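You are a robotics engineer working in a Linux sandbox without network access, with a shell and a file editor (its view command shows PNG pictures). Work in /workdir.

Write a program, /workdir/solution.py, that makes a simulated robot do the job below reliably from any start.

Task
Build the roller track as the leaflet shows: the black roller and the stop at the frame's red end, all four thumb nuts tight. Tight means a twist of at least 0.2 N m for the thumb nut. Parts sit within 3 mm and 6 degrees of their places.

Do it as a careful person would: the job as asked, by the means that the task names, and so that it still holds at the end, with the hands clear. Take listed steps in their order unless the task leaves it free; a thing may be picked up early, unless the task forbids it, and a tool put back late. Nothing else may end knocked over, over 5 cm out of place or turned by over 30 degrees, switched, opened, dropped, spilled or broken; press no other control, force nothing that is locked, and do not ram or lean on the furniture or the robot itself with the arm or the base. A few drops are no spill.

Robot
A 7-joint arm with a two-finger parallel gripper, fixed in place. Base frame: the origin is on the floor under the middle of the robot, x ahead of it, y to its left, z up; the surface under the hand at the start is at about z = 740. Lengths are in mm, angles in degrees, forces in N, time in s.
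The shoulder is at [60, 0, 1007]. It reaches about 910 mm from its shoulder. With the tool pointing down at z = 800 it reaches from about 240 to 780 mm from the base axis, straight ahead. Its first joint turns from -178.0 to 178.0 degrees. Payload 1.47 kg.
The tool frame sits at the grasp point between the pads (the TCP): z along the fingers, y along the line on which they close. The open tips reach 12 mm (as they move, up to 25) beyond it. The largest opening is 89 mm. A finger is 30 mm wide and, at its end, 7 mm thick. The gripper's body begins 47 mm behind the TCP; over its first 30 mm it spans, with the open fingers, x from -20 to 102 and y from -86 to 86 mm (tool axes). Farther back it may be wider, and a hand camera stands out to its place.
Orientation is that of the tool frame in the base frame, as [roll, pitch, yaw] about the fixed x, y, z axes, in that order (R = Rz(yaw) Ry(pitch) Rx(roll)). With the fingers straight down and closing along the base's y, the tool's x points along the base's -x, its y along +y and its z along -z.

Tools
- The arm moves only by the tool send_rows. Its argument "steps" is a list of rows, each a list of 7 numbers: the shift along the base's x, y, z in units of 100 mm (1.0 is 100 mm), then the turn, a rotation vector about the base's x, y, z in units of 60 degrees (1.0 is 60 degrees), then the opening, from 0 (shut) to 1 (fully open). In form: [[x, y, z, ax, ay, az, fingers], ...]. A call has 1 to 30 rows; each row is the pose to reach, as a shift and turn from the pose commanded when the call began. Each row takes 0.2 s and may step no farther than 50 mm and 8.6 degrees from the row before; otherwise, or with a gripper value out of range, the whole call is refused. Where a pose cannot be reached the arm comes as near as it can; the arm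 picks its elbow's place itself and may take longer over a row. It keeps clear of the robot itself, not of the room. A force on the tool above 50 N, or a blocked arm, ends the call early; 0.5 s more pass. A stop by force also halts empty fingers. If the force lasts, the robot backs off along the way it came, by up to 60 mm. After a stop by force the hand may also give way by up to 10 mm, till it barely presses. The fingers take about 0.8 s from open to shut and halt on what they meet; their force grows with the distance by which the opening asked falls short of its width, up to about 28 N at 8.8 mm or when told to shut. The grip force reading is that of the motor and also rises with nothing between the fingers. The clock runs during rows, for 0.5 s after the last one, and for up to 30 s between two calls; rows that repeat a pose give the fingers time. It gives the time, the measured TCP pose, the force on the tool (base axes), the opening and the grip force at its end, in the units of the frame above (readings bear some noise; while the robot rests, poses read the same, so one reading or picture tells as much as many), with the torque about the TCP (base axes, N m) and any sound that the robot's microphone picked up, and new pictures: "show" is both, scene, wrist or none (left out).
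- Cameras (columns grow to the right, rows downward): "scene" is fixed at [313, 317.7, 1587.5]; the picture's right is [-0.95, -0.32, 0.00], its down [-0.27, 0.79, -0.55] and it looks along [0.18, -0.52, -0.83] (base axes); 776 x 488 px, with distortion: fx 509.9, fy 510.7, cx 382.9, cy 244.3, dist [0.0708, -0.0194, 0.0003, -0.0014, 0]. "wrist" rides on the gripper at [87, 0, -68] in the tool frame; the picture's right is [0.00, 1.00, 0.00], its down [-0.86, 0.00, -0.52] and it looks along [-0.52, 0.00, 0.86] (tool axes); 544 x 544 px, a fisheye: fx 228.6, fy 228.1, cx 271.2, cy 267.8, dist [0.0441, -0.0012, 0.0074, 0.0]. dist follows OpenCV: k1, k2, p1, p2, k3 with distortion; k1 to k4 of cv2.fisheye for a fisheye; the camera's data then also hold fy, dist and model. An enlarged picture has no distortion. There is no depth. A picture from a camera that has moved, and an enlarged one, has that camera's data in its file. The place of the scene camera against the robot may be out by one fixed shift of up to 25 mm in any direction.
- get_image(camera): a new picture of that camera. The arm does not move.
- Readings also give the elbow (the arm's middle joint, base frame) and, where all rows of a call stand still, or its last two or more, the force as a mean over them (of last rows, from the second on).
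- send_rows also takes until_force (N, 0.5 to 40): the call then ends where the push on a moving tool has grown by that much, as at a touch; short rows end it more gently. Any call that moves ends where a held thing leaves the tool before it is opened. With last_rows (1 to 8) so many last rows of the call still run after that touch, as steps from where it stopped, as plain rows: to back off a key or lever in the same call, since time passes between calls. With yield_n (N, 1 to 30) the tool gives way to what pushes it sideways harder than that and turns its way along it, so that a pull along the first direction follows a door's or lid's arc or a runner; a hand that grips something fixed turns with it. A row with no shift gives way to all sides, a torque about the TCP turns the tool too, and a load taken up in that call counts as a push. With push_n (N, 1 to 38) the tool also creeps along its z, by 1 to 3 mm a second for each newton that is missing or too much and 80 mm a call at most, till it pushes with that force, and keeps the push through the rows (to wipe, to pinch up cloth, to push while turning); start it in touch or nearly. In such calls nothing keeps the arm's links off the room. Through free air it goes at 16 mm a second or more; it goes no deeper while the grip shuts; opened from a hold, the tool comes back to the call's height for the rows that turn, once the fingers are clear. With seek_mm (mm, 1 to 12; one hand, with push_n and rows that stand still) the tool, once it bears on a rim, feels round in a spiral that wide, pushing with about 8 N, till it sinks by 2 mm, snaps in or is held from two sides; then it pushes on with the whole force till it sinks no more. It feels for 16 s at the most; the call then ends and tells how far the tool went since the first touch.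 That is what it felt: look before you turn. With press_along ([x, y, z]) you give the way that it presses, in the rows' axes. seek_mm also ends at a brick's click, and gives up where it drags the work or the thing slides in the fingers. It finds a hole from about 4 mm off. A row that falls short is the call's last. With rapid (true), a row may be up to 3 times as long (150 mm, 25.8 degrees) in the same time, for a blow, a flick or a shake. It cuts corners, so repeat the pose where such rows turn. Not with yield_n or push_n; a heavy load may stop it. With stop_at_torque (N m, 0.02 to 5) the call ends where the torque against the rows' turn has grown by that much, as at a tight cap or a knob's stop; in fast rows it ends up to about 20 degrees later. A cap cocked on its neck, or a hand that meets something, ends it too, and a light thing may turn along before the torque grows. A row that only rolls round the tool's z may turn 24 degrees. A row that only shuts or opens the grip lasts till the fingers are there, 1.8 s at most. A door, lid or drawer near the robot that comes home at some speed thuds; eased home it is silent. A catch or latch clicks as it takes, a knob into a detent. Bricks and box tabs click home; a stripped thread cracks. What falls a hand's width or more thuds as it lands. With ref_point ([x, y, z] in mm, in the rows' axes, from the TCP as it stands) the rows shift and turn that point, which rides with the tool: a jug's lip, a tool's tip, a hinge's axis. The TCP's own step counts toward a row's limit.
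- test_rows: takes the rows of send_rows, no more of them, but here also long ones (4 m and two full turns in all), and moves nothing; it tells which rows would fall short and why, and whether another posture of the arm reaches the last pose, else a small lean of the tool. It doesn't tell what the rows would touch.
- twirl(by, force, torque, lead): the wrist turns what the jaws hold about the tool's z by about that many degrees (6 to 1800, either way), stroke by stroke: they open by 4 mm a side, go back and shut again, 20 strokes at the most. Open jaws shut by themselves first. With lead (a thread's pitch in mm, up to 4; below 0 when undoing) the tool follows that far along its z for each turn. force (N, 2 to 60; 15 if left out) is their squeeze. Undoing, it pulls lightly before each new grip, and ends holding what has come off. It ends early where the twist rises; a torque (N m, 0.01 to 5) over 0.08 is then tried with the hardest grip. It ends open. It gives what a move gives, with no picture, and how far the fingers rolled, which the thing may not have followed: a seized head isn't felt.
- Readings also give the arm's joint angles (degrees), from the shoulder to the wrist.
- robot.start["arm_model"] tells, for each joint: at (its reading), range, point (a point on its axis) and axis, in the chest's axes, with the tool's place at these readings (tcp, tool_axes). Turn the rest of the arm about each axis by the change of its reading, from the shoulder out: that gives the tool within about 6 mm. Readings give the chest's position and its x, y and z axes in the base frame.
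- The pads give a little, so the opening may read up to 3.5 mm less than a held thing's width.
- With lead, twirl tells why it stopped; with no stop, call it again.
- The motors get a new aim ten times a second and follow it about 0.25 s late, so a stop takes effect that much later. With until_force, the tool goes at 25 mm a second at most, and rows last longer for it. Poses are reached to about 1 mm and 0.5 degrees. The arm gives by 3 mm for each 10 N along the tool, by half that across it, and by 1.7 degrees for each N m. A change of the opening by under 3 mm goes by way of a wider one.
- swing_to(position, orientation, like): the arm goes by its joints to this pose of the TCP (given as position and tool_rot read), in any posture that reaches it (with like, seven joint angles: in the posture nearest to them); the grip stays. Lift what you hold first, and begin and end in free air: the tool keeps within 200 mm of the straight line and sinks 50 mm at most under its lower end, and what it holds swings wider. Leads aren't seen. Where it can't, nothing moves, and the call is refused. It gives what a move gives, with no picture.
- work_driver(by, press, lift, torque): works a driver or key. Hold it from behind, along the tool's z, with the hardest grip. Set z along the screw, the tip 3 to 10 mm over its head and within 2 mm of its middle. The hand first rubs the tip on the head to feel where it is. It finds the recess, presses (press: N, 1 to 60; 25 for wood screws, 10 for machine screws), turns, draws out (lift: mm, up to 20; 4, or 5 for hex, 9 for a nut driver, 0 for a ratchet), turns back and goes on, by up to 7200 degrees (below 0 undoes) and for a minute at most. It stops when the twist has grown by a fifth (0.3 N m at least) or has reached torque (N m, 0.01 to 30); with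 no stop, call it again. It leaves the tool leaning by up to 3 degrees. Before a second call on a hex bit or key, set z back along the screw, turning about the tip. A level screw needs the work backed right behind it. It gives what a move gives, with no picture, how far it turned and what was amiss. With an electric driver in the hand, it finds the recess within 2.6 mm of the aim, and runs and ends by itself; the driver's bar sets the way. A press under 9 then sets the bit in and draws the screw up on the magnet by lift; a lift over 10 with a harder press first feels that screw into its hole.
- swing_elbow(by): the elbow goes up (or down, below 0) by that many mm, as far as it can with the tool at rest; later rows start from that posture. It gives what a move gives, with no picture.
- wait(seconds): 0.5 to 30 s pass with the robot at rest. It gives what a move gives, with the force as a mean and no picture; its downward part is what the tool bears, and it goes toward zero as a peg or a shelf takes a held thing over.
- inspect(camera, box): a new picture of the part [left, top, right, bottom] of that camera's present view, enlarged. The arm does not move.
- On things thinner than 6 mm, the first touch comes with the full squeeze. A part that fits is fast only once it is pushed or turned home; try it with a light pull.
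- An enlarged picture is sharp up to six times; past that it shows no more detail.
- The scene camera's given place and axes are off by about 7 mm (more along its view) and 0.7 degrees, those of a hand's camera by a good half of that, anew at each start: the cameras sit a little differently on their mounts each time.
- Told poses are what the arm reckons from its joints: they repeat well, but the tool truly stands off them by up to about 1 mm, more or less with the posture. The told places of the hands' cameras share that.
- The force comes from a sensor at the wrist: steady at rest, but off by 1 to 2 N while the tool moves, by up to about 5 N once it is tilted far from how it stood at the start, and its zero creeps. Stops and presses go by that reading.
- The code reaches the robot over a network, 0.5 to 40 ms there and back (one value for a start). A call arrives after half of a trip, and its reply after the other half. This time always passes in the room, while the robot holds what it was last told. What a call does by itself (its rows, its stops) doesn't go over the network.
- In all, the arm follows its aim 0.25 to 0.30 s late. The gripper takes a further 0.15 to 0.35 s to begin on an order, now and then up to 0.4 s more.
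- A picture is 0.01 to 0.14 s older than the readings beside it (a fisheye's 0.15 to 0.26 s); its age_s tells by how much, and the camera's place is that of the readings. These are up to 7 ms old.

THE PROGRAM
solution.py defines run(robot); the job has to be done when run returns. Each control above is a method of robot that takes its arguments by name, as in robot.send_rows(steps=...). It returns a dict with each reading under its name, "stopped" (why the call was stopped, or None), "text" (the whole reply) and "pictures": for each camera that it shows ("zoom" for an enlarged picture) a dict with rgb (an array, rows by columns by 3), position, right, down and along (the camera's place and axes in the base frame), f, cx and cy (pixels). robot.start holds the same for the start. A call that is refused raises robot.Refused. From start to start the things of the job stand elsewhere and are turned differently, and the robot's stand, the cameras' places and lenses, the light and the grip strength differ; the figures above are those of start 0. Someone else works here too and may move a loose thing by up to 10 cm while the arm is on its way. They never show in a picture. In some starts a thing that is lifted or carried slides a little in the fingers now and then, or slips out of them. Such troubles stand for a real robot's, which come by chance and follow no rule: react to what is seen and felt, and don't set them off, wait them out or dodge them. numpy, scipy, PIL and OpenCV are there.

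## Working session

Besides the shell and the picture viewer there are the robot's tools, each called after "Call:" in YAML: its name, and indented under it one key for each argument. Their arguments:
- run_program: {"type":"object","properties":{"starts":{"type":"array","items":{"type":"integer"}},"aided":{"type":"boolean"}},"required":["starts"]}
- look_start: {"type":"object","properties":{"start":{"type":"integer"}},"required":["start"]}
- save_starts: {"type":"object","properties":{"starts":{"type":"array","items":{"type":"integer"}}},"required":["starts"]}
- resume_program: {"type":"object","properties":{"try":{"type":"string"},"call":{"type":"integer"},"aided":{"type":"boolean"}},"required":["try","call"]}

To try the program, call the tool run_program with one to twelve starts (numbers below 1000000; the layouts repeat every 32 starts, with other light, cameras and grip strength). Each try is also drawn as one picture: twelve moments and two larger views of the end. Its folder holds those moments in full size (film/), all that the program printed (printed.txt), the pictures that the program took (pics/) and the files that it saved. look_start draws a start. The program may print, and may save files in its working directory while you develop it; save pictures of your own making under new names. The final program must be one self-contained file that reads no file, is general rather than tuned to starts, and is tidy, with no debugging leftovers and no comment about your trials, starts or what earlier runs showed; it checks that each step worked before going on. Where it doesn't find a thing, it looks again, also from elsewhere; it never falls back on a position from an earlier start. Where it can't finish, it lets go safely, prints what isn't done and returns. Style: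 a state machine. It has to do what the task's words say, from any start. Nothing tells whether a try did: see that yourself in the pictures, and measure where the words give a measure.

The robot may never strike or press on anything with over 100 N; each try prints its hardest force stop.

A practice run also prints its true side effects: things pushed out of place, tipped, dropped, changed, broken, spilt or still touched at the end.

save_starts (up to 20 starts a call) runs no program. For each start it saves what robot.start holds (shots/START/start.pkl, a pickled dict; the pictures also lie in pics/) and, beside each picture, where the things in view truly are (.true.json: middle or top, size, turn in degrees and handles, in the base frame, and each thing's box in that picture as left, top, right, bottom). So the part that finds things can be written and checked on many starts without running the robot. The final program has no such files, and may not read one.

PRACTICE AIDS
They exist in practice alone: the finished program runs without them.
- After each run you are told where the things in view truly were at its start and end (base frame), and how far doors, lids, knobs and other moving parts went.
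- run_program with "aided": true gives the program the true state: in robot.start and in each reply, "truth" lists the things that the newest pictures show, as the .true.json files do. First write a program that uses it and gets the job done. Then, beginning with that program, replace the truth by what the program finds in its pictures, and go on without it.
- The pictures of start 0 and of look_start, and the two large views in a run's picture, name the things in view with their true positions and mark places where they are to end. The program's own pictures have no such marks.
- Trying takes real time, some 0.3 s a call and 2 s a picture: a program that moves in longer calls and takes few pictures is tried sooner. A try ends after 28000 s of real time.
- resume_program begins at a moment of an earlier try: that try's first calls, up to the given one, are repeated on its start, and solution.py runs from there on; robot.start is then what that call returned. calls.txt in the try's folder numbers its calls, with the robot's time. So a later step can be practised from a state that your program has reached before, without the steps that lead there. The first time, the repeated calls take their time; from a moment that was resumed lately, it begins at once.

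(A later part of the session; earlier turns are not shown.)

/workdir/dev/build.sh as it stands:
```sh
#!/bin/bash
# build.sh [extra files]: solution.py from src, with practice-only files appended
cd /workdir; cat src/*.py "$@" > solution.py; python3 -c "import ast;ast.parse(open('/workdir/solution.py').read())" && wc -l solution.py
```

```bash
cd /workdir; cat src/c_vision.py src/f_scene.py
```

```text
# --------------------------------------------------------------------------------------
# Pictures: colours, and fitting a shape's edges to what a camera saw.
# --------------------------------------------------------------------------------------
TABLE_COLOUR = vec(0.40, 0.55, 0.45)


def ramp(values, low, high):
    return np.clip((values - low) / (high - low), 0, 1).astype(np.float32)


def table_colour(rgb):
    """The colour of the green table top in a picture, or None where little of it shows."""
    pixels = rgb[::3, ::3].reshape(-1, 3).astype(float) + 1
    pixels = pixels[(pixels.min(1) > 25) & (pixels.max(1) < 245)]
    tint = np.log(pixels[:, [0, 2]] / pixels[:, [1]])
    green = (tint.sum(1) < -0.25) & (tint[:, 0] < 0.0) & (tint[:, 1] < 0.12) & (tint[:, 1] > -0.65)
    if green.sum() < 600:
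        return None
    centre = np.median(tint[green], 0)
    for _ in range(3):
        green = np.linalg.norm(tint - centre, axis=1) < 0.1
        if green.sum() < 300:
            return None
        centre = np.median(tint[green], 0)
    return np.exp(vec(centre[0], 0, centre[1])) * np.percentile(pixels[green, 1], 70)


class View:
    """A picture with its camera. Colours are scaled so that the table has its usual colour."""

    def __init__(self, picture, table, mount, tool, width):
        self.picture, self.tool, self.width = picture, tool, width
        axes = np.column_stack([picture["right"], picture["down"], picture["along"]])
        self.told = pose(picture["position"], Rotation.from_matrix(axes).as_matrix())
        self.set_mount(mount)
        self.rgb = (picture["rgb"] * (TABLE_COLOUR / table)).astype(np.float32)
        self.scores = {}

    def set_mount(self, mount):
        self.camera, self.free = self.told @ screw(mount), None

    def project(self, points, camera=None):
        pic = self.picture
        x, y, z = np.moveaxis(apply(inverse(self.camera if camera is None else camera), points), -1, 0)
        off = np.hypot(x, y) + 1e-9
        angle = np.minimum(np.arctan2(off, z), 1.6)
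        scale = angle * np.polyval([*pic["dist"][::-1], 1], angle ** 2) / off
        return np.stack([pic["f"] * x * scale + pic["cx"], pic["fy"] * y * scale + pic["cy"]], -1)

    def shows(self, pixels):
        """Whether pixels lie within the lens's circle and clear of the hand."""
        if self.free is None:
            free = np.zeros(self.rgb.shape[:2], np.uint8)
            cv2.circle(free, (int(self.picture["cx"]), int(self.picture["cy"])), len(free) // 2 - 9, 1, -1)
            for low, high, *_ in hand_shape(self.width).boxes:
                outline = self.project(apply(self.tool, grid(*np.linspace(low, high, 5).T)))
                cv2.fillConvexPoly(free, cv2.convexHull(np.round(outline).astype(np.int32)), 0)
            free[:4], free[-4:], free[:, :4], free[:, -4:] = 0, 0, 0, 0
            self.free = free.astype(np.float32)
        return self.sample(self.free, pixels) > 0.9

    def score(self, colour):
        """How much each pixel looks like a colour, from 0 to 1."""
        if colour not in self.scores:
            smooth = cv2.GaussianBlur(self.rgb, (0, 0), 0.6)
            r, g, b = np.moveaxis(np.log(smooth + 0.03), -1, 0)
            light = smooth.mean(-1)
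            green = ramp(g - r, 0.08, 0.2) * ramp(g - b, 0.0, 0.1)
            warm = ramp(r - g, -0.15, 0.0) * ramp(r - g, 0.9, 0.6) * ramp(r - b, 0.2, 0.45) * ramp(g - b, 1.1, 0.8)
            grey = ramp(np.abs(r - b), 0.6, 0.2) * ramp(light, 0.15, 0.35) * (1 - green)
            self.scores[colour] = {
                NOTHING: lambda: green,
                BLUE: lambda: ramp(b - np.maximum(r, g), 0.0, 0.2) * ramp(b - r, 0.1, 0.35),
                RED: lambda: ramp(r - g, 0.35, 0.8),
                YELLOW: lambda: ramp(g - b, 0.45, 0.95) * ramp(r - g, 0.7, 0.45) * ramp(r - g, -0.1, 0.05),
                BRASS: lambda: ramp(g - b, 0.3, 0.6) * ramp(r - g, -0.2, -0.05),
                WOOD: lambda: warm,
                PALE: lambda: warm * ramp(light, 0.25, 0.62),
                PAPER: lambda: ramp(light, 0.35, 0.5) * ramp(np.hypot(r - g, g - b), 0.3, 0.2),
                GREY: lambda: grey,
                STEEL: lambda: grey,
                BLACK: lambda: ramp(light, 0.42, 0.24) * ramp(np.hypot(r - g, g - b), 0.33, 0.15),
            }[colour]()
        return self.scores[colour]

    def sample(self, image, pixels):
        spots = np.atleast_3d(pixels[None] if pixels.ndim == 2 else pixels).astype(np.float32)
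        values = cv2.remap(image, spots[..., 0], spots[..., 1], cv2.INTER_LINEAR, borderMode=cv2.BORDER_REPLICATE)
        return values[0] if pixels.ndim == 2 else values


def cast(things, eye, targets):
    """Depth and colour of what is seen first from the eye toward each target."""
    rays = unit(targets - eye)
    depth, colour = np.full(len(rays), np.inf), np.full(len(rays), NOTHING)
    for shape, where in things:
        near, own = shape.cast(apply(inverse(where), eye), rays @ where[:3, :3])
        colour = np.where(near < depth, own, colour)
        depth = np.minimum(near, depth)
    return depth, colour


def visible_edges(view, shape, where, others=()):
    """Edge points of a shape (in its own frame) at which its colour ends, their normals in the picture, colours."""
    eye = place_of(view.camera)
    points, tangents, corners, fillets, colours = shape.edges(apply(inverse(where), eye))
    keep = view.shows(view.project(apply(where, points)))
    if not keep.any():
        return points[keep], np.zeros((0, 2)), colours[keep]
    points, tangents, corners, fillets, colours = (a[keep] for a in (points, tangents, corners, fillets, colours))
    world, along = apply(where, points), tangents @ where[:3, :3].T
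    distance = np.linalg.norm(world - eye, axis=1)
    across = np.cross(along, unit(world - eye))
    steep = np.linalg.norm(across, axis=1) > 0.25
    across = unit(across)
    pixel = (distance / 230)[:, None]
    things = [(shape, where), *others]
    probes = np.concatenate([world + across * pixel * k for k in (-2.5, -0.3, 0.3, 2.5)])
    depth, seen = (a.reshape(4, -1) for a in cast(things, eye, probes))
    own = seen == colours
    outward = (own[0] & own[1] & ~own[2] & ~own[3]).astype(int) - (own[3] & own[2] & ~own[1] & ~own[0])
    keep = steep & (outward != 0) & (depth[1:3].min(0) > distance - 5)
    keep &= view.shows(view.project(probes)).reshape(4, -1).all(0)
    across = across * outward[:, None]
    local = across @ where[:3, :3]
    rounded = (local * corners).sum(1) > 0.9
    points = points + (fillets * rounded)[:, None] * (local - corners)
    world = apply(where, points)
    here = view.project(world)
    normals = unit(view.project(world + along * 0.1) - here)[:, ::-1] * (1, -1)
    normals *= np.sign((normals * (view.project(world + across * 0.1) - here)).sum(1))[:, None]
    return points[keep], normals[keep], colours[keep]


def find_edges(view, pixels, normals, colours, reach):
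    """Searches along each normal for where its colour ends; gives the offsets, NaN where none is seen."""
    offsets = np.arange(-reach - 3, reach + 3.1, 0.5)
    lines = pixels[:, None] + offsets[:, None] * normals[:, None]
    kernel = vec(1, 1, 1, 1, 0.5, 0, -0.5, -1, -1, -1, -1)[None] / 4.5
    drop = np.zeros(lines.shape[:2], np.float32)
    for colour in np.unique(colours):
        by_contrast = colour in (STEEL, HOLE)
        profile = view.sample(view.rgb if by_contrast else view.score(colour), lines[colours == colour])
        step = cv2.filter2D(profile, -1, kernel, borderType=cv2.BORDER_REPLICATE)
        drop[colours == colour] = ramp(np.linalg.norm(step, axis=2), 0.03, 0.15) if by_contrast else step
    best = np.argmax(drop * (np.abs(offsets) <= reach) * (1 - 0.3 * np.abs(offsets) / reach), 1)
    strength, found = drop[np.arange(len(best)), best], offsets[best]
    near = np.arange(-2.5, 2.6, 0.5)
    for _ in range(2):
        rgb = view.sample(view.rgb, pixels[:, None] + (found[:, None] + near)[..., None] * normals[:, None])
        contrast = rgb[:, :2].mean(1) - rgb[:, -2:].mean(1)
        slope = np.maximum(((rgb[:, :-1] - rgb[:, 1:]) * contrast[:, None]).sum(-1), 0) ** 2 + 1e-12
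        found = found + (slope * (near[:-1] + 0.25)).sum(1) / slope.sum(1)
    return np.where(strength > 0.25, found, np.nan)


def solve(residuals, start, spread, tolerance):
    """Robust least squares near a start value, with a weak pull toward zero of the given spread."""
    value, pull = np.array(start, float), np.diag(0.25 / np.asarray(spread, float) ** 2)
    base = residuals(value)
    slopes = np.column_stack([(residuals(value + step) - base) / 0.01 for step in 0.01 * np.eye(len(value))])
    change = np.zeros(len(value))
    for limit in tolerance * vec(4, 2, 1, 1, 1, 1):
        weighted = slopes.T / (1 + ((base + slopes @ change) / limit) ** 2) ** 2
        change = -np.linalg.solve(weighted @ slopes + pull, weighted @ base + pull @ value)
    return value + change


def match(view, shape, where, others, reach):
    """Pairs the shape's visible edge points with edges of the picture."""
    points, normals, colours = visible_edges(view, shape, where, others)
    if not len(points):
        return points, normals, np.zeros((0, 2)), np.zeros(0)
    pixels = view.project(apply(where, points))
    offsets = find_edges(view, pixels, normals, colours, reach)
    found = np.isfinite(offsets)
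    return points[found], normals[found], (pixels + offsets[:, None] * normals)[found], offsets


@dataclass
class Fit:
    where: np.ndarray
    share: float = 0.0      # of the shape's visible edge points, those that the picture bears out
    support: float = 0.0    # their number, less half of the others


def judged(where, offsets, tolerance=1.2):
    agree = np.abs(offsets) < tolerance
    if len(agree) < 12:
        return Fit(where)
    return Fit(where, float(agree.mean()), float(1.5 * agree.sum() - 0.5 * len(agree)))


ON_TABLE = vec(30, 30, 0.02, 0.005, 0.005, 10)
ANYHOW = vec(20, 20, 12, 6, 10, 10)


def fit(view, shape, guess, spread, others=(), reaches=(12, 6, 3, 2), attitude=np.eye(4)):
    """The pose near a guess at which a shape's edges meet the picture's.

    The spread tells how far it may shift and turn about the guess's axes, in which it has the given attitude."""
    def moved(six):
        return guess @ screw(six) @ attitude

    def residuals(six):
        return ((view.project(apply(moved(six), points)) - targets) * normals).sum(1)

    value = np.zeros(6)
    for reach in reaches:
        points, normals, targets, _ = match(view, shape, moved(value), others, reach)
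        if len(points) < 10:
            return Fit(guess @ attitude)
        value = solve(residuals, value, spread, max(0.8, reach / 3))
    return judged(moved(value), match(view, shape, moved(value), others, 3)[3])


def fit_lengthwise(view, shape, guess, spread, others):
    """Tries a long thing all along its own x, where only its ends and holes tell the right place."""
    places = [guess @ pose((x, 0, 0)) for x in sorted(range(-100, 101, 4), key=abs)]
    tries = [judged(where, match(view, shape, where, others, 4)[3], 5) for where in places]
    return fit(view, shape, max(tries, key=lambda found: found.support).where, spread, others, (5, 3, 2))


def fit_held(view, shape, guess, play):
    """Fits a part between the pads, where it can only slide along its x and z and pivot about its y."""
    spread = vec(play[0] / 3, 0.3, play[1] / 3, 0.05, play[2] / 3, 0.1)
    best = Fit(guess)
    for x, z, pitch in sorted(grid(*(7 * np.arange(-(most // 7), most // 7 + 1) for most in play)), key=norm):
        attempt = fit(view, shape, guess @ screw((x, 0, z, 0, pitch, 0)), spread, (), (10, 5, 3, 2))
        if abs((inverse(view.tool) @ attempt.where)[1, 3]) < 2:
            best = max(best, attempt, key=lambda found: found.share)
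        if best.share > 0.78:
            break
    unmoved = fit(view, shape, guess, spread * (1, 1, 0.003, 1, 0.003, 1), (), (6, 3, 2))
    return unmoved if unmoved.share > best.share - 0.04 else best


def calibrate(views, frame):
    """The hand camera's offset on its mount and the frame's pose, from several views of the frame."""
    value = np.zeros(9)
    for reach in (20, 12, 6, 3, 2, 2):
        for view in views:
            view.set_mount(value[:6])
        pairs = [match(view, FRAME, frame @ flat_pose(*value[6:8], 0, value[8]), (), reach) for view in views]

        def residuals(nine):
            where = frame @ flat_pose(*nine[6:8], 0, nine[8])
            return np.concatenate([
                ((view.project(apply(where, points), view.told @ screw(nine[:6])) - targets) * normals).sum(1)
                for view, (points, normals, targets, _) in zip(views, pairs)])

        value = solve(residuals, value, (4, 4, 6, 0.6, 0.6, 0.6, 20, 20, 5), max(0.8, reach / 3))
    for view in views:
        view.set_mount(value[:6])
    return value[:6], judged(frame @ flat_pose(*value[6:8], 0, value[8]), np.concatenate([pair[3] for pair in pairs]))


def search(view, marks, centre, span, yaws, known=(), lift=0.0):
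    """Flat poses near a point at which marks inside a thing show its colour and marks round it don't; best first.

    Where the hand hides the view, or a known thing accounts for the colour, the picture tells nothing."""
    colour, inside, outside = marks
    points, cell = np.concatenate([inside, outside]), 4.0
    weights = np.r_[np.full(len(inside), 1 / len(inside)), np.full(len(outside), -1 / len(outside))]
    half, margin = int(span / cell), int(np.hypot(points[:, 0], points[:, 1]).max() / cell) + 1
    axis, size = cell * np.arange(-half - margin, half + margin + 1), 2 * half + 1
    maps = {}
    for z in np.unique(points[:, 2]):
        plane = np.dstack(np.broadcast_arrays(centre[0] + axis[:, None], centre[1] + axis, TABLE_Z + lift + z))
        pixels = view.project(plane)
        values = view.sample(view.score(colour), pixels)
        likely = values > 0.3
        expected = cast(known, place_of(view.camera), plane[likely])[1]
        values[likely] = np.where((expected == colour) | (expected == PAPER), 0.3, values[likely])
        maps[z] = np.where(view.shows(pixels), values, np.float32(0.3))
    scores = np.zeros((len(yaws), size, size), np.float32)
    for score, yaw in zip(scores, yaws):
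        cells = np.round(points @ turn((0, 0, yaw))[:2].T / cell).astype(int) + margin
        for (i, j), z, weight in zip(cells, points[:, 2], weights):
            score += np.float32(weight) * maps[z][i:i + size, j:j + size]
    best, found = scores.max(0), []
    while len(found) < 8 and best.max() > 0.25:
        i, j = np.unravel_index(np.argmax(best), best.shape)
        x, y = centre[0] + axis[margin + i], centre[1] + axis[margin + j]
        found.append((flat_pose(x, y, TABLE_Z + lift, yaws[np.argmax(scores[:, i, j])]), float(best[i, j])))
        best[max(i - 5, 0):i + 6, max(j - 5, 0):j + 6] = 0
    return found


# --------------------------------------------------------------------------------------
# What stands where, as far as the pictures have shown it.
# --------------------------------------------------------------------------------------
EITHER_WAY = np.eye(4), HALF_TURN
ALL_YAWS = np.arange(0, 180, 3)


def apart(where, point):
    return norm((place_of(where) - point)[:2])


def sight(view, shape, guesses, others=()):
    """The best fit near guesses of a shape that stands on the table, or None."""
    fits = [fit(view, shape, guess, ON_TABLE, others, (20, 12, 6, 3, 2)) for guess in guesses]
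    return max((found for found in fits if found.share > 0.55), key=lambda found: found.support, default=None)


def candidates(view, marks, centre, span, count=3, variants=(np.eye(4),), known=(), lift=0.0):
    yaws = [0] if marks is NUT_MARKS else ALL_YAWS
    found = search(view, marks, centre, span, yaws, known, lift)
    return [guess @ variant for guess, _ in found[:count] for variant in variants]


def distinct(kind, fits, share):
    """Of fits that the picture bears out to a share, the best one for each part."""
    kept = []
    for found in sorted(fits, key=lambda found: -found.support):
        if found.share > share and not any(kind.coincide(other.where, found.where) for other in kept):
            kept.append(found)
    return kept


def face_up(roller):
    """A roller's pose, spun about its axle so that its z points as far up as it can."""
    across = unit(np.cross(UP, roller[:3, 0]))
    return pose(place_of(roller), np.column_stack([roller[:3, 0], across, np.cross(roller[:3, 0], across)]))


def fit_stray(view, kind, guess, attitude, known, raised):
    """Fits a part that lies flat on the table, or at any slant on something else. It can't lie inside of things."""
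    def attempt(start, reaches):
        found = fit(view, kind.shape, start, spread, known, reaches, attitude)
        if kind is RAIL_KIND and found.share > 0.4:
            found = fit_lengthwise(view, RAIL, found.where, spread, known)
        inside = clearance(apply(found.where, kind.shape.edges(300 * UP)[0]), known) < -5
        return Fit(found.where) if inside else found

    spread = ANYHOW if raised else ON_TABLE * (1, 1, 1, 1, 1, 3)
    best = attempt(guess, (16, 10, 6, 3, 2))
    if not raised:
        return replace(best, support=1.15 * best.support)
    if kind is not RAIL_KIND:
        ray = unit(place_of(guess) - place_of(view.camera))
        for depth, slant in product((0, -10, 10), (12, -12, 24, -24) if kind in ROLLER_KINDS else (0,)):
            start = shifted(guess, depth * ray) @ attitude @ screw((0, 0, 0, 0, slant, 0)) @ inverse(attitude)
            best = max(best, attempt(start, (14, 10, 6, 4, 3, 2)), key=lambda found: found.support)
    return best


def redness(view, frame):
    pixels = view.project(apply(frame, grid(np.arange(166, 186, 3), (-100, -90, -80, 80, 90, 100), FRAME_TOP)))
    return float((view.sample(view.score(RED), pixels) * view.shows(pixels)).sum())


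class Scene:
    def __init__(self):
        self.frame, self.track = None, FRAME
        self.fixtures, self.loose, self.vacated = {}, [], []
        self.racked = [None] * len(RACK_PLACES)

    def built(self):
        return [] if self.frame is None else [(self.track, self.frame)]

    def standing(self):
        return self.built() + list(self.fixtures.values())

    def parts(self, kind):
        return [part for part in self.loose if part.kind is kind]

    def things(self, but=None, kind=None):
        """All that is known to stand on the table, but for one part or all parts of one kind."""
        parts = [(part.kind.shape, part.where) for part in self.loose if part is not but and part.kind is not kind]
        return self.standing() + parts

    def see_frame(self, view, others=(), needed=True):
        """The frame's pose in this picture, which shares the errors of the arm's present posture."""
        found = fit(view, self.track, self.frame, (20, 20, 1, 0.1, 0.1, 6), others)
        if not needed and (found.share < 0.55 or found.support < 80):
            return self.frame
        if found.share < 0.55:
            guesses = candidates(view, FRAME_MARKS, place_of(self.frame), 130, variants=EITHER_WAY)
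            guesses = [guess for guess in guesses if gap(guess, self.frame)[1] < 90]
            found = sight(view, self.track, guesses, others)
            if not found:
                raise Setback("the frame is not to be seen")
        self.frame = levelled(found.where)
        return found.where

    def see_leaflet(self, view):
        centre = place_of(self.frame)
        outward = azimuth(centre)
        found = search(view, LEAFLET_MARKS, centre + 200 * toward(outward), 250, outward - 90 + np.arange(-60, 61, 3))
        if found:
            self.fixtures["leaflet"] = LEAFLET, found[0][0] @ LEAFLET_LEAN

    def see_rack(self, view, centre, span):
        """Finds the rack; its slots look alike, so each pose is weighed against those a slot farther on."""
        known = [self.fixtures["rack"][1]] if "rack" in self.fixtures else []
        found = sight(view, FULL_RACK, known) or sight(view, FULL_RACK, candidates(view, RACK_MARKS, centre, span))
        if not found:
            return False
        best = found
        for shift in (53, -53, 106, -106):
            other = fit(view, FULL_RACK, found.where @ pose((0, shift, 0)), ON_TABLE, (), (4, 2))
            best = other if other.support > best.support + 6 * len(known) else best
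        rack = min((best.where @ way for way in EITHER_WAY), key=lambda where: sum(gap(where, k)[1] for k in known))
        self.fixtures["rack"] = RACK, levelled(rack)
        return True

    def see_racked(self, view):
        """Notes for each slot in plain view whether a steel roller, the black one or none lies in it."""
        rack, eye = self.fixtures["rack"][1], place_of(view.camera)
        for k, place in enumerate(RACK_PLACES):
            where = rack @ place
            facing = unit(np.cross(where[:3, 0], np.cross(eye - place_of(where), where[:3, 0])))
            points = apply(where, grid(np.linspace(-55, 55, 12), (-4, 0, 4), 0)) + 13 * unit(facing + UP)
            behind = cast([(STEEL_ROLLER, rack @ other) for other in RACK_PLACES if other is not place], eye, points)[1]
            pixels = view.project(points[view.shows(view.project(points)) & (behind == NOTHING)])
            if len(pixels) >= 9:
                wood, table, black = (view.sample(view.score(colour), pixels).mean() for colour in (WOOD, NOTHING, BLACK))
                self.racked[k] = None if wood + table > 0.6 else BLACK_KIND if black > 0.65 else STEEL_KIND

    def see_rollers(self, view, centre, span):
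        """Lists the rollers in the rack. Those right under the camera have to lie straight in their slots."""
        if not self.see_rack(view, centre, span + 160):
            return
        self.see_racked(view)
        rack = self.fixtures["rack"][1]
        self.loose = [part for part in self.loose if part.slot is None]
        strays = [part for part in self.loose if part.kind in ROLLER_KINDS]
        racked = [Part(kind, rack @ RACK_PLACES[k], k) for k, kind in enumerate(self.racked) if kind]
        self.loose += [part for part in racked if not any(part.kind.coincide(part.where, s.where) for s in strays)]
        for part in racked:
            if part in self.loose and gap(part.where, view.tool)[0] < 190:
                found = fit(view, part.kind.shape, part.where, (2, 1, 0.5, 0.01, 0.3, 0.5), self.things(part), (4, 2))
                if found.share < 0.5 and found.support < 0:
                    self.taken(part)

    def see_stop(self, view, centre, span):
        guesses = candidates(view, STOP_MARKS, centre, span, known=self.built())
        found = sight(view, STOP_IN_HOLDER, guesses, self.built())
        if found and found.support > 25:
            self.fixtures["holder"] = HOLDER, found.where
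            self.note(STOP_KIND, [Fit(found.where @ pose(7 * UP))])

    def see_rails(self, view, centre, span):
        others = self.things(kind=RAIL_KIND)
        guesses = candidates(view, RAIL_MARKS, centre, span, 4, RAIL_KIND.attitudes, self.built())
        fits = [fit(view, RAIL, guess, ON_TABLE, others, (20, 12, 6, 3, 2)) for guess in guesses]
        fits = [fit_lengthwise(view, RAIL, found.where, ON_TABLE, others) for found in distinct(RAIL_KIND, fits, 0.4)]
        self.note(RAIL_KIND, distinct(RAIL_KIND, fits, 0.7))

    def see_nuts(self, view, centre, span):
        guesses = candidates(view, NUT_MARKS, centre, span, 8, known=self.built())
        fits = [fit(view, NUT, guess, ON_TABLE, self.built(), (8, 4, 2)) for guess in guesses]
        self.note(NUT_KIND, distinct(NUT_KIND, fits, 0.7))

    def see_parts(self, view, kind, centre, span):
        """Brings up to date which parts of a kind lie ready near a point."""
        self.loose = [part for part in self.loose if part.kind is not kind or apart(part.where, centre) > span / 2]
        see = {STOP_KIND: self.see_stop, RAIL_KIND: self.see_rails, NUT_KIND: self.see_nuts}.get(kind, self.see_rollers)
        see(view, centre, span)

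    def see_strays(self, view, kind, centre, span):
        """Adds a part that lies anyhow near a point, on the table or on top of other things."""
        known, fits = self.things(), []
        for lift in (0, 22, 48):
            for guess in candidates(view, kind.marks, centre, span, 2, known=known, lift=lift):
                fits += [fit_stray(view, kind, guess, attitude, known, lift > 0) for attitude in kind.attitudes]
        found = max(fits, key=lambda attempt: attempt.support, default=None)
        if found and found.share > 0.6 and found.support > 15:
            self.loose.append(Part(kind, face_up(found.where) if kind in ROLLER_KINDS else found.where, stray=True))

    def note(self, kind, fits):
        """Lists parts that were seen, in place of earlier sightings of the same."""
        for found in fits:
            self.loose = [part for part in self.loose if part.kind is not kind or not kind.coincide(found.where, part.where)]
            if clearance(apply(found.where, [kind.grip_z * UP]), self.built()) > 10:
                self.loose.append(Part(kind, found.where))

    def see_seated(self, view, kind, seat):
        """The part on its seat if the picture bears that out better than a part caught high above it, else None."""
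        frame = self.see_frame(view, [(kind.shape, self.frame @ seat)])
        if kind is NUT_KIND:
            spread, lifts = (0.7, 0.7, 2, 0.5, 0.5, 0.1), [(0, 0), (-6, 0)]
        else:
            slant = np.degrees(kind.entry / kind.span)
            spread = (2, 0.3, 0.05, 0.1, 0.05, 0.2)
            lifts = [(0, 0), (kind.entry / 2, slant), (kind.entry / 2, -slant), (kind.entry, 0)]
        fits = [fit(view, kind.shape, frame @ seat @ screw((0, 0, z, 0, angle, 0)), spread, [(self.track, frame)], (5, 3, 2))
                for z, angle in lifts]
        best = max(fits, key=lambda found: found.share + 0.06 * (found is fits[0]))
        aside = norm((inverse(frame @ seat) @ best.where)[:2, 3])
        return best.where if best.share > 0.5 and aside < 2.8 and (best is fits[0] or kind is NUT_KIND) else None

    def taken(self, part):
        self.loose.remove(part)
        if part.slot is not None:
            self.racked[part.slot] = None
        if part.kind is NUT_KIND and not part.stray:
            self.vacated.append(place_of(part.where))

    def free_spots(self, nut):
        """Places on the table where a nut has stood or this one lies, with nothing else near."""
        head = apply(nut.where, NUT_KIND.grip_z * UP)
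        spots = self.vacated + [head] * bool(head[2] < TABLE_Z + 18)
        return [spot for spot in spots if clearance(vec(*spot[:2], TABLE_Z + 28), self.things(nut)) > 25]
```

```bash
cd /workdir; dev/build.sh dev/trace.py; cat dev/use.py; cat dev/ed.py; cat dev/snap.py; cat dev/show.sh; ls runs | tail -20; df -h /workdir | tail -1
```

```text
1687 solution.py
import glob,pickle,sys,time,os
from PIL import Image
for _f in sorted(glob.glob('/workdir/src/*.py')): exec(compile(open(_f).read(),_f,'exec'))
np.set_printoptions(precision=2,suppress=True,linewidth=200)
def load(d):
    L=pickle.load(open(f'/workdir/runs/{d}/log.pkl','rb'))
    T=None
    if isinstance(L,tuple): L,T=L
    V=[]; tc=None
    for l in L:
        c=table_colour(l[1]['rgb']); tc=c if c is not None else tc
        v=View(l[1],tc,np.zeros(6),pose(l[2],l[3]),l[5] if len(l)>5 else 89); v.tag=l[0]; v.truth=l[4]; V.append(v)
    return V,T
def draw(view,things,others=(),scale=2,im=None,crop=None):
    if im is None: im=cv2.resize(view.picture['rgb'],None,fx=scale,fy=scale,interpolation=cv2.INTER_CUBIC)
    for shape,where in things:
        P,N,C=visible_edges(view,shape,where,others)
        if not len(P): continue
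        px=view.project(apply(where,P)); o=find_edges(view,px,N,C,3)
        for p,x in zip(px,o):
            c=(0,255,0) if abs(x)<0.6 else (255,255,0) if abs(x)<1.2 else (255,0,0) if np.isfinite(x) else (255,0,255)
            cv2.circle(im,tuple(np.round(((p+.5)*scale-.5)*16).astype(int).tolist()),16,c,-1,cv2.LINE_AA,4)
    return im
def tile(ims,cols,out='/workdir/v/a.png'):
    h=max(i.shape[0] for i in ims);w=max(i.shape[1] for i in ims)
    M=np.zeros((-(-len(ims)//cols)*h,cols*w,3),np.uint8)
    for k,i in enumerate(ims):
        if i.dtype!=np.uint8: i=np.clip(i*255,0,255).astype(np.uint8)
        if i.ndim==2: i=np.dstack([i]*3)
        M[k//cols*h:k//cols*h+i.shape[0],k%cols*w:k%cols*w+i.shape[1]]=i
    Image.fromarray(M).save(out)
def rect(view,W,xr,yr,res=0.25,grid=10):
    xs=np.arange(xr[0],xr[1],res); ys=np.arange(yr[1],yr[0],-res)
    X,Y=np.meshgrid(xs,ys)
    uv=view.project(apply(W,np.dstack([X,Y,0*X]))).astype(np.float32)
    im=cv2.remap(view.picture['rgb'],uv[...,0],uv[...,1],cv2.INTER_CUBIC).copy()
    if grid:
        for x in np.arange(np.ceil(xr[0]/grid)*grid,xr[1],grid):
            u=int(round((x-xr[0])/res)); im[::4,min(u,im.shape[1]-1)]=(255,0,255); cv2.putText(im,'%g'%x,(u+1,10),0,.35,(255,255,0))
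        for y in np.arange(np.ceil(yr[0]/grid)*grid,yr[1],grid):
            v=int(round((yr[1]-y)/res)); im[min(v,im.shape[0]-1),::4]=(255,0,255); cv2.putText(im,'%g'%y,(1,v-1),0,.35,(255,255,0))
    return im
def tpose(t,z=740,dyaw=0): return flat_pose(*t['centre'][:2],z,t['yaw']+dyaw)
import json
def looks(d):
    """Views of a traced run, each with .info (the tracer's record)."""
    L=pickle.load(open(f'/workdir/runs/{d}/looks.pkl','rb')); V=[]
    files=[f for f in sorted(glob.glob(f'/workdir/runs/{d}/pics/*_wrist.png'),key=lambda f:int(os.path.basename(f).split('_')[0])) if not f.endswith('/000_wrist.png')]
    byn={int(os.path.basename(f).split('_')[0]):f for f in files}
    for k,l in enumerate(L):
        f=files[k] if len(files)>=len(L) else None
        if f is None: break
        p=json.load(open(f[:-3]+'json')); p['rgb']=np.array(Image.open(f).convert('RGB'))
        v=View(p,l['table'],l['mount'],l['tool'],l['width']); v.info=l; v.file=f; V.append(v)
    return V
def near(truth,name,p):
    c=[t for t in truth or [] if name in t['name']]
    return min(c,key=lambda t:norm(np.subtract(t['centre'],p))) if c else None
def far_of(F): return np.sign(F[:3,1]@(place_of(F)-SHOULDER))
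def step_of(i): return next(s for s in leaflet_steps(far_of(i['frame'])) if s.name==i['step'])
def track_of(i):
    t=FRAME
    for s,d in zip(leaflet_steps(far_of(i['frame'])),i['done']):
        if d: t=t.joined(s.kind.shape,shifted(s.seat,-6*UP) if s.kind is NUT_KIND else s.seat,s.kind is RAIL_KIND)
    return t
def six(w): return np.r_[place_of(w),rotvec_of(w[:3,:3])]
KINDS={k.name:k for k in (STEEL_KIND,BLACK_KIND,STOP_KIND,RAIL_KIND,NUT_KIND)}
TNAME={'steel roller':'steel roller','black roller':'brake','stop':'end stop','rail':'guide rail','thumb nut':'thumb nut'}
CENTRE={'rail':(0,17,10),'stop':(0,0,27),'thumb nut':(0,0,15)}
def scene_of(i):
    S=Scene(); S.frame=i['frame']; S.track=track_of(i)
    S.fixtures={k:({'leaflet':LEAFLET,'rack':RACK,'holder':HOLDER}[k],w) for k,w in i['fixtures'].items()}
    S.loose=[Part(KINDS[n],w,s) for n,w,s,*_ in i['loose']]
    for p in S.loose:
        if p.slot is not None: S.racked[p.slot]=p.kind
    return S
def versus(i,kind,w):
    c=apply(w,CENTRE.get(kind.name,(0,0,0))); t=near(i['truth'],TNAME[kind.name],c)
    return 'none' if t is None else '%s yaw%.0f/%d tilt%.0f/%d'%(((c-t['centre'])@turn((0,0,yaw_of(w)))).round(1),yaw_of(w),t['yaw'],np.degrees(np.arccos(min(1,w[2,2]))),t['tilt'])
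def load(f):
    global s,cur
    cur='/workdir/src/'+f; s=open(cur).read()
def save(): open(cur,'w').write(s)
def rep(a,b):
    global s
    assert s.count(a)==1,(s.count(a),a)
    s=s.replace(a,b); save()
def between(a,b,new):
    global s
    i=s.index(a); j=s.index(b,i) if b else len(s)
    s=s[:i]+new+s[j:]; save()
# snap.py RUN LOOK -> dev/_snap.py : state of a traced run at a look, for resumed experiments
import sys,pickle,base64
L=pickle.load(open(f'/workdir/runs/{sys.argv[1]}/looks.pkl','rb'))[int(sys.argv[2])]
L.pop('truth')
import numpy as np
def plain(x):
    if isinstance(x,np.ndarray): return {'__a':x.tolist()}
    if isinstance(x,dict): return {k:plain(v) for k,v in x.items()}
    if isinstance(x,(list,tuple)): return [plain(v) for v in x]
    if isinstance(x,np.generic): return x.item()
    return x
open('/workdir/dev/_snap.py','w').write('''
def _un(x):
    if isinstance(x, dict): return np.array(x['__a']) if '__a' in x else {k: _un(v) for k, v in x.items()}
    return [_un(v) for v in x] if isinstance(x, list) else x
SNAP = _un(%r)
def restored(robot):
    global B
    B = Builder(Spy(robot)); B.state = 'exp'; i = SNAP; S = B.scene
    B.arm.mount, B.arm.table, S.frame, B.held = i['mount'], i['table'], i['frame'], i['held']
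    B.steps = leaflet_steps(np.sign(S.frame[:3, 1] @ (place_of(S.frame) - SHOULDER)))
    for s, d in zip(B.steps, i['done']):
        s.done = d
        if d: S.track = S.track.joined(s.kind.shape, shifted(s.seat, -6 * UP) if s.kind is NUT_KIND else s.seat, s.kind is RAIL_KIND)
    B.step = next((s for s in B.steps if s.name == i['step']), None)
    S.fixtures = {k: ({'leaflet': LEAFLET, 'rack': RACK, 'holder': HOLDER}[k], w) for k, w in i['fixtures'].items()}
    K = {k.name: k for k in (STEEL_KIND, BLACK_KIND, STOP_KIND, RAIL_KIND, NUT_KIND)}
    S.loose = [Part(K[n], w, *s) for n, w, *s in i['loose']]; S.vacated = i.get('vacated', [])
    for p in S.loose:
        if p.slot is not None: S.racked[p.slot] = p.kind
    if B.held is not None: B.arm.opening = 0
    return B
''' % plain(L))
print('call',L['n'],L['state'],L['step'])
#!/bin/bash
# show.sh run pattern_from [n lines]: compact log excerpt
awk -v p="$2" -v n="${3:-30}" 'f==0&&$0~p{f=1} f&&c++<n' /workdir/runs/$1/log.txt | sed -E 's/ +/ /g; s/\[ /[/g; s/ \]/]/g; s/stopped in row/row/; s/-0\.00/0/g; s/0\.00/0/g' | cut -c1-${W:-200}
012_start7
013_start13
013_start16
013_start3
013_start7
014_start3
015_start0
015_start11
015_start2
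015_start23
015_start3
015_start7
016_start0
016_start11
016_start2
016_start23
016_start3
016_start7
017_start23
018_start23
/dev/vda        252G  2.4G   79G   3% /
```

Call:
run_program:
  starts: [0,2,3,7,11,23,5,6]
  aided: true

```text
start 0: the program ran to its end; ended at 349 s after 188 calls; force stops 9, the hardest at 50 N; side effects: track nut on the floor; picture: runs/019_start0/film.png
truly, at the start (base frame, mm): track frame middle [464.0, -261.0, 773.0], turned -93.0 degrees; steel roller middle [351.0, 51.0, 763.0], turned -1.0 degrees; steel roller middle [404.0, 50.0, 763.0], turned -1.0 degrees; steel roller middle [510.0, 48.0, 763.0], turned -1.0 degrees; steel roller middle [563.0, 47.0, 763.0], turned -1.0 degrees; steel roller middle [616.0, 46.0, 763.0], turned -1.0 degrees; steel roller middle [669.0, 45.0, 763.0], turned -1.0 degrees; brake roller middle [457.0, 49.0, 763.0], turned -1.0 degrees; end stop middle [508.0, -692.0, 774.0], turned -105.0 degrees; guide rail middle [446.0, -519.0, 750.0], turned -4.0 degrees; guide rail middle [455.0, -586.0, 750.0], turned 0.0 degrees; thumb nut middle [299.0, -108.0, 755.0], turned 50.0 degrees; thumb nut middle [312.0, -289.0, 755.0], turned -1.0 degrees; thumb nut middle [288.0, -230.0, 755.0], turned 151.0 degrees; thumb nut middle [312.0, -420.0, 755.0], turned -88.0 degrees; roller track leaflet middle [787.0, -342.0, 873.0], turned -98.0 degrees
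truly, at the end (base frame, mm): track frame middle [413.0, -181.0, 782.0], turned -92.0 degrees; steel roller middle [417.0, -25.0, 798.0], turned -92.0 degrees; steel roller middle [415.0, -69.0, 796.0], turned -92.0 degrees; steel roller middle [414.0, -113.0, 793.0], turned -92.0 degrees; steel roller middle [412.0, -156.0, 791.0], turned -92.0 degrees; steel roller middle [410.0, -200.0, 789.0], turned -92.0 degrees; steel roller middle [409.0, -244.0, 786.0], turned -92.0 degrees; brake roller middle [407.0, -287.0, 784.0], turned -92.0 degrees; end stop middle [406.0, -332.0, 798.0], turned -92.0 degrees; guide rail middle [503.0, -182.0, 809.0], turned -92.0 degrees; guide rail middle [320.0, -175.0, 809.0], turned 88.0 degrees; thumb nut middle [284.0, -119.0, 753.0], turned 115.0 degrees; thumb nut middle [270.0, -230.0, 751.0], turned 135.0 degrees; thumb nut middle [312.0, -420.0, 755.0], turned -88.0 degrees; roller rack middle [502.0, 71.0, 755.0], turned -7.0 degrees
done 10

start 2: the program ran to its end; ended at 793 s after 419 calls; force stops 0; side effects: none; picture: runs/019_start2/film.png
truly, at the start (base frame, mm): track frame middle [498.0, -229.0, 773.0], turned -100.0 degrees; steel roller middle [310.0, 105.0, 763.0], turned 3.0 degrees; steel roller middle [362.0, 108.0, 763.0], turned 3.0 degrees; steel roller middle [468.0, 114.0, 763.0], turned 3.0 degrees; steel roller middle [521.0, 117.0, 763.0], turned 3.0 degrees; steel roller middle [574.0, 120.0, 763.0], turned 3.0 degrees; steel roller middle [627.0, 123.0, 763.0], turned 3.0 degrees; brake roller middle [415.0, 111.0, 763.0], turned 3.0 degrees; end stop middle [556.0, -633.0, 774.0], turned -79.0 degrees; guide rail middle [497.0, -470.0, 750.0], turned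 3.0 degrees; guide rail middle [455.0, -536.0, 750.0], turned 0.0 degrees; thumb nut middle [306.0, -184.0, 755.0], turned -146.0 degrees; thumb nut middle [311.0, -366.0, 755.0], turned -48.0 degrees; thumb nut middle [293.0, -294.0, 755.0], turned -165.0 degrees; thumb nut middle [281.0, -433.0, 755.0], turned -87.0 degrees; roller rack middle [468.0, 114.0, 755.0], turned 3.0 degrees
truly, at the end (base frame, mm): track frame middle [498.0, -229.0, 773.0], turned -100.0 degrees; steel roller middle [525.0, -75.0, 781.0], turned -100.0 degrees; steel roller middle [517.0, -117.0, 781.0], turned -100.0 degrees; steel roller middle [511.0, -161.0, 781.0], turned -100.0 degrees; steel roller middle [503.0, -204.0, 781.0], turned -100.0 degrees; steel roller middle [495.0, -248.0, 781.0], turned -100.0 degrees; steel roller middle [487.0, -291.0, 781.0], turned -100.0 degrees; brake roller middle [480.0, -335.0, 781.0], turned -100.0 degrees; end stop middle [471.0, -378.0, 797.0], turned -100.0 degrees; guide rail middle [589.0, -243.0, 800.0], turned -100.0 degrees; guide rail middle [408.0, -211.0, 800.0], turned 80.0 degrees; thumb nut middle [573.0, -351.0, 809.0], turned -179.0 degrees; thumb nut middle [384.0, -318.0, 809.0], turned -64.0 degrees; thumb nut middle [612.0, -135.0, 809.0], turned -156.0 degrees; thumb nut middle [423.0, -101.0, 809.0], turned -66.0 degrees; roller rack middle [467.0, 114.0, 755.0], turned 3.0 degrees
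done 14

start 3: the program ran to its end; ended at 635 s after 337 calls; force stops 0; side effects: none; picture: runs/019_start3/film.png
truly, at the start (base frame, mm): track frame middle [384.0, 507.0, 773.0], turned -179.0 degrees; steel roller middle [23.0, 325.0, 763.0], turned 87.0 degrees; steel roller middle [26.0, 378.0, 763.0], turned 87.0 degrees; steel roller middle [31.0, 484.0, 763.0], turned 87.0 degrees; steel roller middle [34.0, 537.0, 763.0], turned 87.0 degrees; steel roller middle [36.0, 590.0, 763.0], turned 87.0 degrees; steel roller middle [39.0, 643.0, 763.0], turned 87.0 degrees; brake roller middle [28.0, 431.0, 763.0], turned 87.0 degrees; end stop middle [761.0, 528.0, 774.0], turned 7.0 degrees; guide rail middle [605.0, 428.0, 750.0], turned 88.0 degrees; guide rail middle [687.0, 487.0, 750.0], turned 90.0 degrees; thumb nut middle [314.0, 306.0, 755.0], turned -173.0 degrees; thumb nut middle [405.0, 329.0, 755.0], turned -36.0 degrees; thumb nut middle [506.0, 354.0, 755.0], turned -174.0 degrees; thumb nut middle [458.0, 338.0, 755.0], turned -91.0 degrees; roller rack middle [31.0, 483.0, 755.0], turned 87.0 degrees
truly, at the end (base frame, mm): track frame middle [388.0, 513.0, 773.0], turned 179.0 degrees; steel roller middle [545.0, 510.0, 781.0], turned -1.0 degrees; steel roller middle [501.0, 511.0, 781.0], turned -1.0 degrees; steel roller middle [457.0, 510.0, 781.0], turned -1.0 degrees; steel roller middle [413.0, 511.0, 781.0], turned -1.0 degrees; steel roller middle [369.0, 512.0, 781.0], turned -1.0 degrees; steel roller middle [325.0, 512.0, 781.0], turned -1.0 degrees; brake roller middle [281.0, 513.0, 781.0], turned -1.0 degrees; end stop middle [237.0, 514.0, 797.0], turned -1.0 degrees; guide rail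 middle [393.0, 604.0, 800.0], turned -1.0 degrees; guide rail middle [390.0, 422.0, 800.0], turned 179.0 degrees; thumb nut middle [282.0, 610.0, 809.0], turned 178.0 degrees; thumb nut middle [502.0, 607.0, 815.0], turned -16.0 degrees; thumb nut middle [506.0, 354.0, 755.0], turned -174.0 degrees; thumb nut middle [458.0, 338.0, 755.0], turned -91.0 degrees; roller track leaflet middle [419.0, 779.0, 873.0], turned 6.0 degrees
done 11

start 7: the program ran to its end; ended at 951 s after 486 calls; force stops 0; side effects: none; picture: runs/019_start7/film.png
truly, at the start (base frame, mm): track frame middle [513.0, -172.0, 773.0], turned 78.0 degrees; steel roller middle [301.0, 202.0, 763.0], turned -14.0 degrees; steel roller middle [352.0, 189.0, 763.0], turned -14.0 degrees; steel roller middle [455.0, 165.0, 763.0], turned -14.0 degrees; steel roller middle [507.0, 152.0, 763.0], turned -14.0 degrees; steel roller middle [558.0, 140.0, 763.0], turned -14.0 degrees; steel roller middle [610.0, 127.0, 763.0], turned -14.0 degrees; brake roller middle [404.0, 177.0, 763.0], turned -14.0 degrees; end stop middle [490.0, -591.0, 774.0], turned -86.0 degrees; guide rail middle [434.0, -429.0, 750.0], turned 0.0 degrees; guide rail middle [477.0, -488.0, 750.0], turned -1.0 degrees; thumb nut middle [292.0, -49.0, 755.0], turned 43.0 degrees; thumb nut middle [289.0, -115.0, 755.0], turned 87.0 degrees; thumb nut middle [317.0, -166.0, 755.0], turned -31.0 degrees; thumb nut middle [329.0, -232.0, 755.0], turned -20.0 degrees; stop holder middle [490.0, -591.0, 753.0], turned -86.0 degrees
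truly, at the end (base frame, mm): track frame middle [493.0, -163.0, 773.0], turned 72.0 degrees; steel roller middle [459.0, -271.0, 781.0], turned -108.0 degrees; steel roller middle [472.0, -229.0, 781.0], turned -108.0 degrees; steel roller middle [445.0, -312.0, 781.0], turned -108.0 degrees; steel roller middle [485.0, -186.0, 781.0], turned -108.0 degrees; steel roller middle [499.0, -145.0, 781.0], turned -108.0 degrees; steel roller middle [513.0, -103.0, 781.0], turned -108.0 degrees; brake roller middle [527.0, -61.0, 781.0], turned -108.0 degrees; end stop middle [542.0, -19.0, 797.0], turned -108.0 degrees; guide rail middle [579.0, -195.0, 800.0], turned -108.0 degrees; guide rail middle [405.0, -137.0, 800.0], turned 71.0 degrees; thumb nut middle [549.0, -300.0, 809.0], turned -2.0 degrees; thumb nut middle [617.0, -91.0, 809.0], turned 67.0 degrees; thumb nut middle [435.0, -31.0, 809.0], turned -44.0 degrees; thumb nut middle [366.0, -240.0, 809.0], turned -67.0 degrees; stop holder middle [489.0, -591.0, 753.0], turned -86.0 degrees
done 14

start 11: the program ran to its end; ended at 513 s after 248 calls; force stops 0; side effects: none; picture: runs/019_start11/film.png
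truly, at the start (base frame, mm): track frame middle [342.0, 546.0, 773.0], turned -1.0 degrees; steel roller middle [25.0, 314.0, 763.0], turned 84.0 degrees; steel roller middle [30.0, 366.0, 763.0], turned 84.0 degrees; steel roller middle [41.0, 472.0, 763.0], turned 84.0 degrees; steel roller middle [47.0, 525.0, 763.0], turned 84.0 degrees; steel roller middle [53.0, 577.0, 763.0], turned 84.0 degrees; steel roller middle [58.0, 630.0, 763.0], turned 84.0 degrees; brake roller middle [36.0, 419.0, 763.0], turned 84.0 degrees; end stop middle [694.0, 500.0, 774.0], turned 0.0 degrees; guide rail middle [754.0, 449.0, 750.0], turned 91.0 degrees; guide rail middle [615.0, 464.0, 750.0], turned 88.0 degrees; thumb nut middle [178.0, 310.0, 755.0], turned -19.0 degrees; thumb nut middle [341.0, 350.0, 755.0], turned -70.0 degrees; thumb nut middle [216.0, 379.0, 755.0], turned -108.0 degrees; thumb nut middle [390.0, 278.0, 755.0], turned -45.0 degrees; roller rack middle [41.0, 471.0, 755.0], turned 84.0 degrees
truly, at the end (base frame, mm): track frame middle [342.0, 546.0, 773.0], turned -1.0 degrees; steel roller middle [184.0, 550.0, 781.0], turned -1.0 degrees; steel roller middle [228.0, 549.0, 781.0], turned -1.0 degrees; steel roller middle [272.0, 548.0, 781.0], turned -1.0 degrees; steel roller middle [316.0, 547.0, 781.0], turned -1.0 degrees; steel roller middle [360.0, 546.0, 781.0], turned -1.0 degrees; steel roller middle [404.0, 546.0, 781.0], turned -1.0 degrees; brake roller middle [449.0, 545.0, 781.0], turned -1.0 degrees; end stop middle [493.0, 545.0, 797.0], turned -1.0 degrees; guide rail middle [767.0, 448.0, 750.0], turned 101.0 degrees; guide rail middle [341.0, 639.0, 800.0], turned -1.0 degrees; thumb nut middle [178.0, 310.0, 755.0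], turned -19.0 degrees; thumb nut middle [341.0, 350.0, 755.0], turned -70.0 degrees; thumb nut middle [216.0, 379.0, 755.0], turned -108.0 degrees; thumb nut middle [390.0, 278.0, 755.0], turned -45.0 degrees; stop holder middle [698.0, 500.0, 753.0], turned 0.0 degrees
done 9

start 23: the program ran to its end; ended at 378 s after 227 calls; force stops 0; side effects: none; picture: runs/019_start23/film.png
truly, at the start (base frame, mm): track frame middle [702.0, 205.0, 773.0], turned -47.0 degrees; steel roller middle [242.0, 326.0, 763.0], turned 28.0 degrees; steel roller middle [289.0, 351.0, 763.0], turned 28.0 degrees; steel roller middle [382.0, 400.0, 763.0], turned 28.0 degrees; steel roller middle [429.0, 425.0, 763.0], turned 28.0 degrees; steel roller middle [476.0, 450.0, 763.0], turned 28.0 degrees; steel roller middle [523.0, 474.0, 763.0], turned 28.0 degrees; brake roller middle [335.0, 376.0, 763.0], turned 28.0 degrees; end stop middle [877.0, -153.0, 774.0], turned -32.0 degrees; guide rail middle [824.0, 17.0, 750.0], turned 46.0 degrees; guide rail middle [842.0, -57.0, 750.0], turned 45.0 degrees; thumb nut middle [440.0, 205.0, 755.0], turned -19.0 degrees; thumb nut middle [519.0, 132.0, 755.0], turned -18.0 degrees; thumb nut middle [647.0, 46.0, 755.0], turned 158.0 degrees; thumb nut middle [586.0, 95.0, 755.0], turned -176.0 degrees; roller rack middle [382.0, 400.0, 755.0], turned 28.0 degrees
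truly, at the end (base frame, mm): track frame middle [702.0, 205.0, 773.0], turned -47.0 degrees; steel roller middle [625.0, 288.0, 781.0], turned -47.0 degrees; steel roller middle [655.0, 256.0, 781.0], turned -47.0 degrees; steel roller middle [596.0, 322.0, 781.0], turned -47.0 degrees; steel roller middle [685.0, 224.0, 781.0], turned -47.0 degrees; steel roller middle [716.0, 192.0, 781.0], turned -47.0 degrees; steel roller middle [745.0, 159.0, 781.0], turned -47.0 degrees; brake roller middle [775.0, 126.0, 781.0], turned -47.0 degrees; end stop middle [805.0, 94.0, 797.0], turned -47.0 degrees; guide rail middle [769.0, 270.0, 800.0], turned -47.0 degrees; guide rail middle [633.0, 146.0, 800.0], turned 133.0 degrees; thumb nut middle [850.0, 234.0, 753.0], turned -50.0 degrees; thumb nut middle [519.0, 132.0, 755.0], turned -18.0 degrees; thumb nut middle [647.0, 46.0, 755.0], turned 158.0 degrees; thumb nut middle [586.0, 95.0, 755.0], turned -176.0 degrees; roller track leaflet middle [883.0, 395.0, 873.0], turned -41.0 degrees
done 10

start 5: the program ran to its end; ended at 862 s after 467 calls; force stops 0; side effects: none; picture: runs/019_start5/film.png
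truly, at the start (base frame, mm): track frame middle [502.0, -228.0, 773.0], turned -90.0 degrees; steel roller middle [320.0, 134.0, 763.0], turned -2.0 degrees; steel roller middle [373.0, 132.0, 763.0], turned -2.0 degrees; steel roller middle [479.0, 128.0, 763.0], turned -2.0 degrees; steel roller middle [532.0, 126.0, 763.0], turned -2.0 degrees; steel roller middle [585.0, 123.0, 763.0], turned -2.0 degrees; steel roller middle [638.0, 121.0, 763.0], turned -2.0 degrees; brake roller middle [426.0, 130.0, 763.0], turned -2.0 degrees; end stop middle [468.0, -596.0, 774.0], turned -96.0 degrees; guide rail middle [480.0, -464.0, 750.0], turned 1.0 degrees; guide rail middle [433.0, -527.0, 750.0], turned 1.0 degrees; thumb nut middle [291.0, -148.0, 755.0], turned -110.0 degrees; thumb nut middle [303.0, -225.0, 755.0], turned -89.0 degrees; thumb nut middle [317.0, -293.0, 755.0], turned 77.0 degrees; thumb nut middle [353.0, -385.0, 755.0], turned -78.0 degrees
truly, at the end (base frame, mm): track frame middle [501.0, -228.0, 773.0], turned -90.0 degrees; steel roller middle [501.0, -115.0, 781.0], turned -90.0 degrees; steel roller middle [501.0, -159.0, 781.0], turned -90.0 degrees; steel roller middle [502.0, -72.0, 781.0], turned -90.0 degrees; steel roller middle [502.0, -203.0, 781.0], turned -90.0 degrees; steel roller middle [501.0, -247.0, 781.0], turned -90.0 degrees; steel roller middle [500.0, -291.0, 781.0], turned -90.0 degrees; brake roller middle [500.0, -335.0, 781.0], turned -90.0 degrees; end stop middle [500.0, -379.0, 797.0], turned -90.0 degrees; guide rail middle [593.0, -227.0, 800.0], turned -90.0 degrees; guide rail middle [409.0, -225.0, 800.0], turned 90.0 degrees; thumb nut middle [596.0, -336.0, 809.0], turned -133.0 degrees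; thumb nut middle [597.0, -116.0, 809.0], turned -89.0 degrees; thumb nut middle [404.0, -335.0, 809.0], turned 53.0 degrees; thumb nut middle [353.0, -385.0, 755.0], turned -78.0 degrees; stop holder middle [468.0, -596.0, 753.0], turned -96.0 degrees
done 13

start 6: the program ran to its end; ended at 892 s after 475 calls; force stops 0; side effects: none; picture: runs/019_start6/film.png
truly, at the start (base frame, mm): track frame middle [593.0, 279.0, 773.0], turned -42.0 degrees; steel roller middle [245.0, 378.0, 763.0], turned 45.0 degrees; steel roller middle [282.0, 416.0, 763.0], turned 45.0 degrees; steel roller middle [357.0, 491.0, 763.0], turned 45.0 degrees; steel roller middle [394.0, 529.0, 763.0], turned 45.0 degrees; steel roller middle [432.0, 566.0, 763.0], turned 45.0 degrees; steel roller middle [469.0, 604.0, 763.0], turned 45.0 degrees; brake roller middle [320.0, 453.0, 763.0], turned 45.0 degrees; end stop middle [920.0, 65.0, 774.0], turned -58.0 degrees; guide rail middle [731.0, 67.0, 750.0], turned -134.0 degrees; guide rail middle [785.0, 31.0, 750.0], turned 45.0 degrees; thumb nut middle [431.0, 211.0, 755.0], turned -7.0 degrees; thumb nut middle [421.0, 134.0, 755.0], turned 150.0 degrees; thumb nut middle [542.0, 61.0, 755.0], turned 51.0 degrees; thumb nut middle [476.0, 80.0, 755.0], turned -83.0 degrees
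truly, at the end (base frame, mm): track frame middle [601.0, 287.0, 773.0], turned -45.0 degrees; steel roller middle [520.0, 366.0, 781.0], turned -45.0 degrees; steel roller middle [489.0, 397.0, 781.0], turned -45.0 degrees; steel roller middle [551.0, 335.0, 781.0], turned -45.0 degrees; steel roller middle [582.0, 304.0, 781.0], turned -45.0 degrees; steel roller middle [613.0, 273.0, 781.0], turned -45.0 degrees; steel roller middle [644.0, 242.0, 781.0], turned -45.0 degrees; brake roller middle [676.0, 211.0, 781.0], turned -45.0 degrees; end stop middle [707.0, 180.0, 797.0], turned -45.0 degrees; guide rail middle [663.0, 354.0, 800.0], turned -45.0 degrees; guide rail middle [534.0, 225.0, 800.0], turned 135.0 degrees; thumb nut middle [589.0, 435.0, 809.0], turned -33.0 degrees; thumb nut middle [609.0, 143.0, 809.0], turned 119.0 degrees; thumb nut middle [453.0, 299.0, 809.0], turned 43.0 degrees; thumb nut middle [744.0, 279.0, 809.0], turned -108.0 degrees; roller rack middle [356.0, 490.0, 755.0], turned 45.0 degrees
done 14
```

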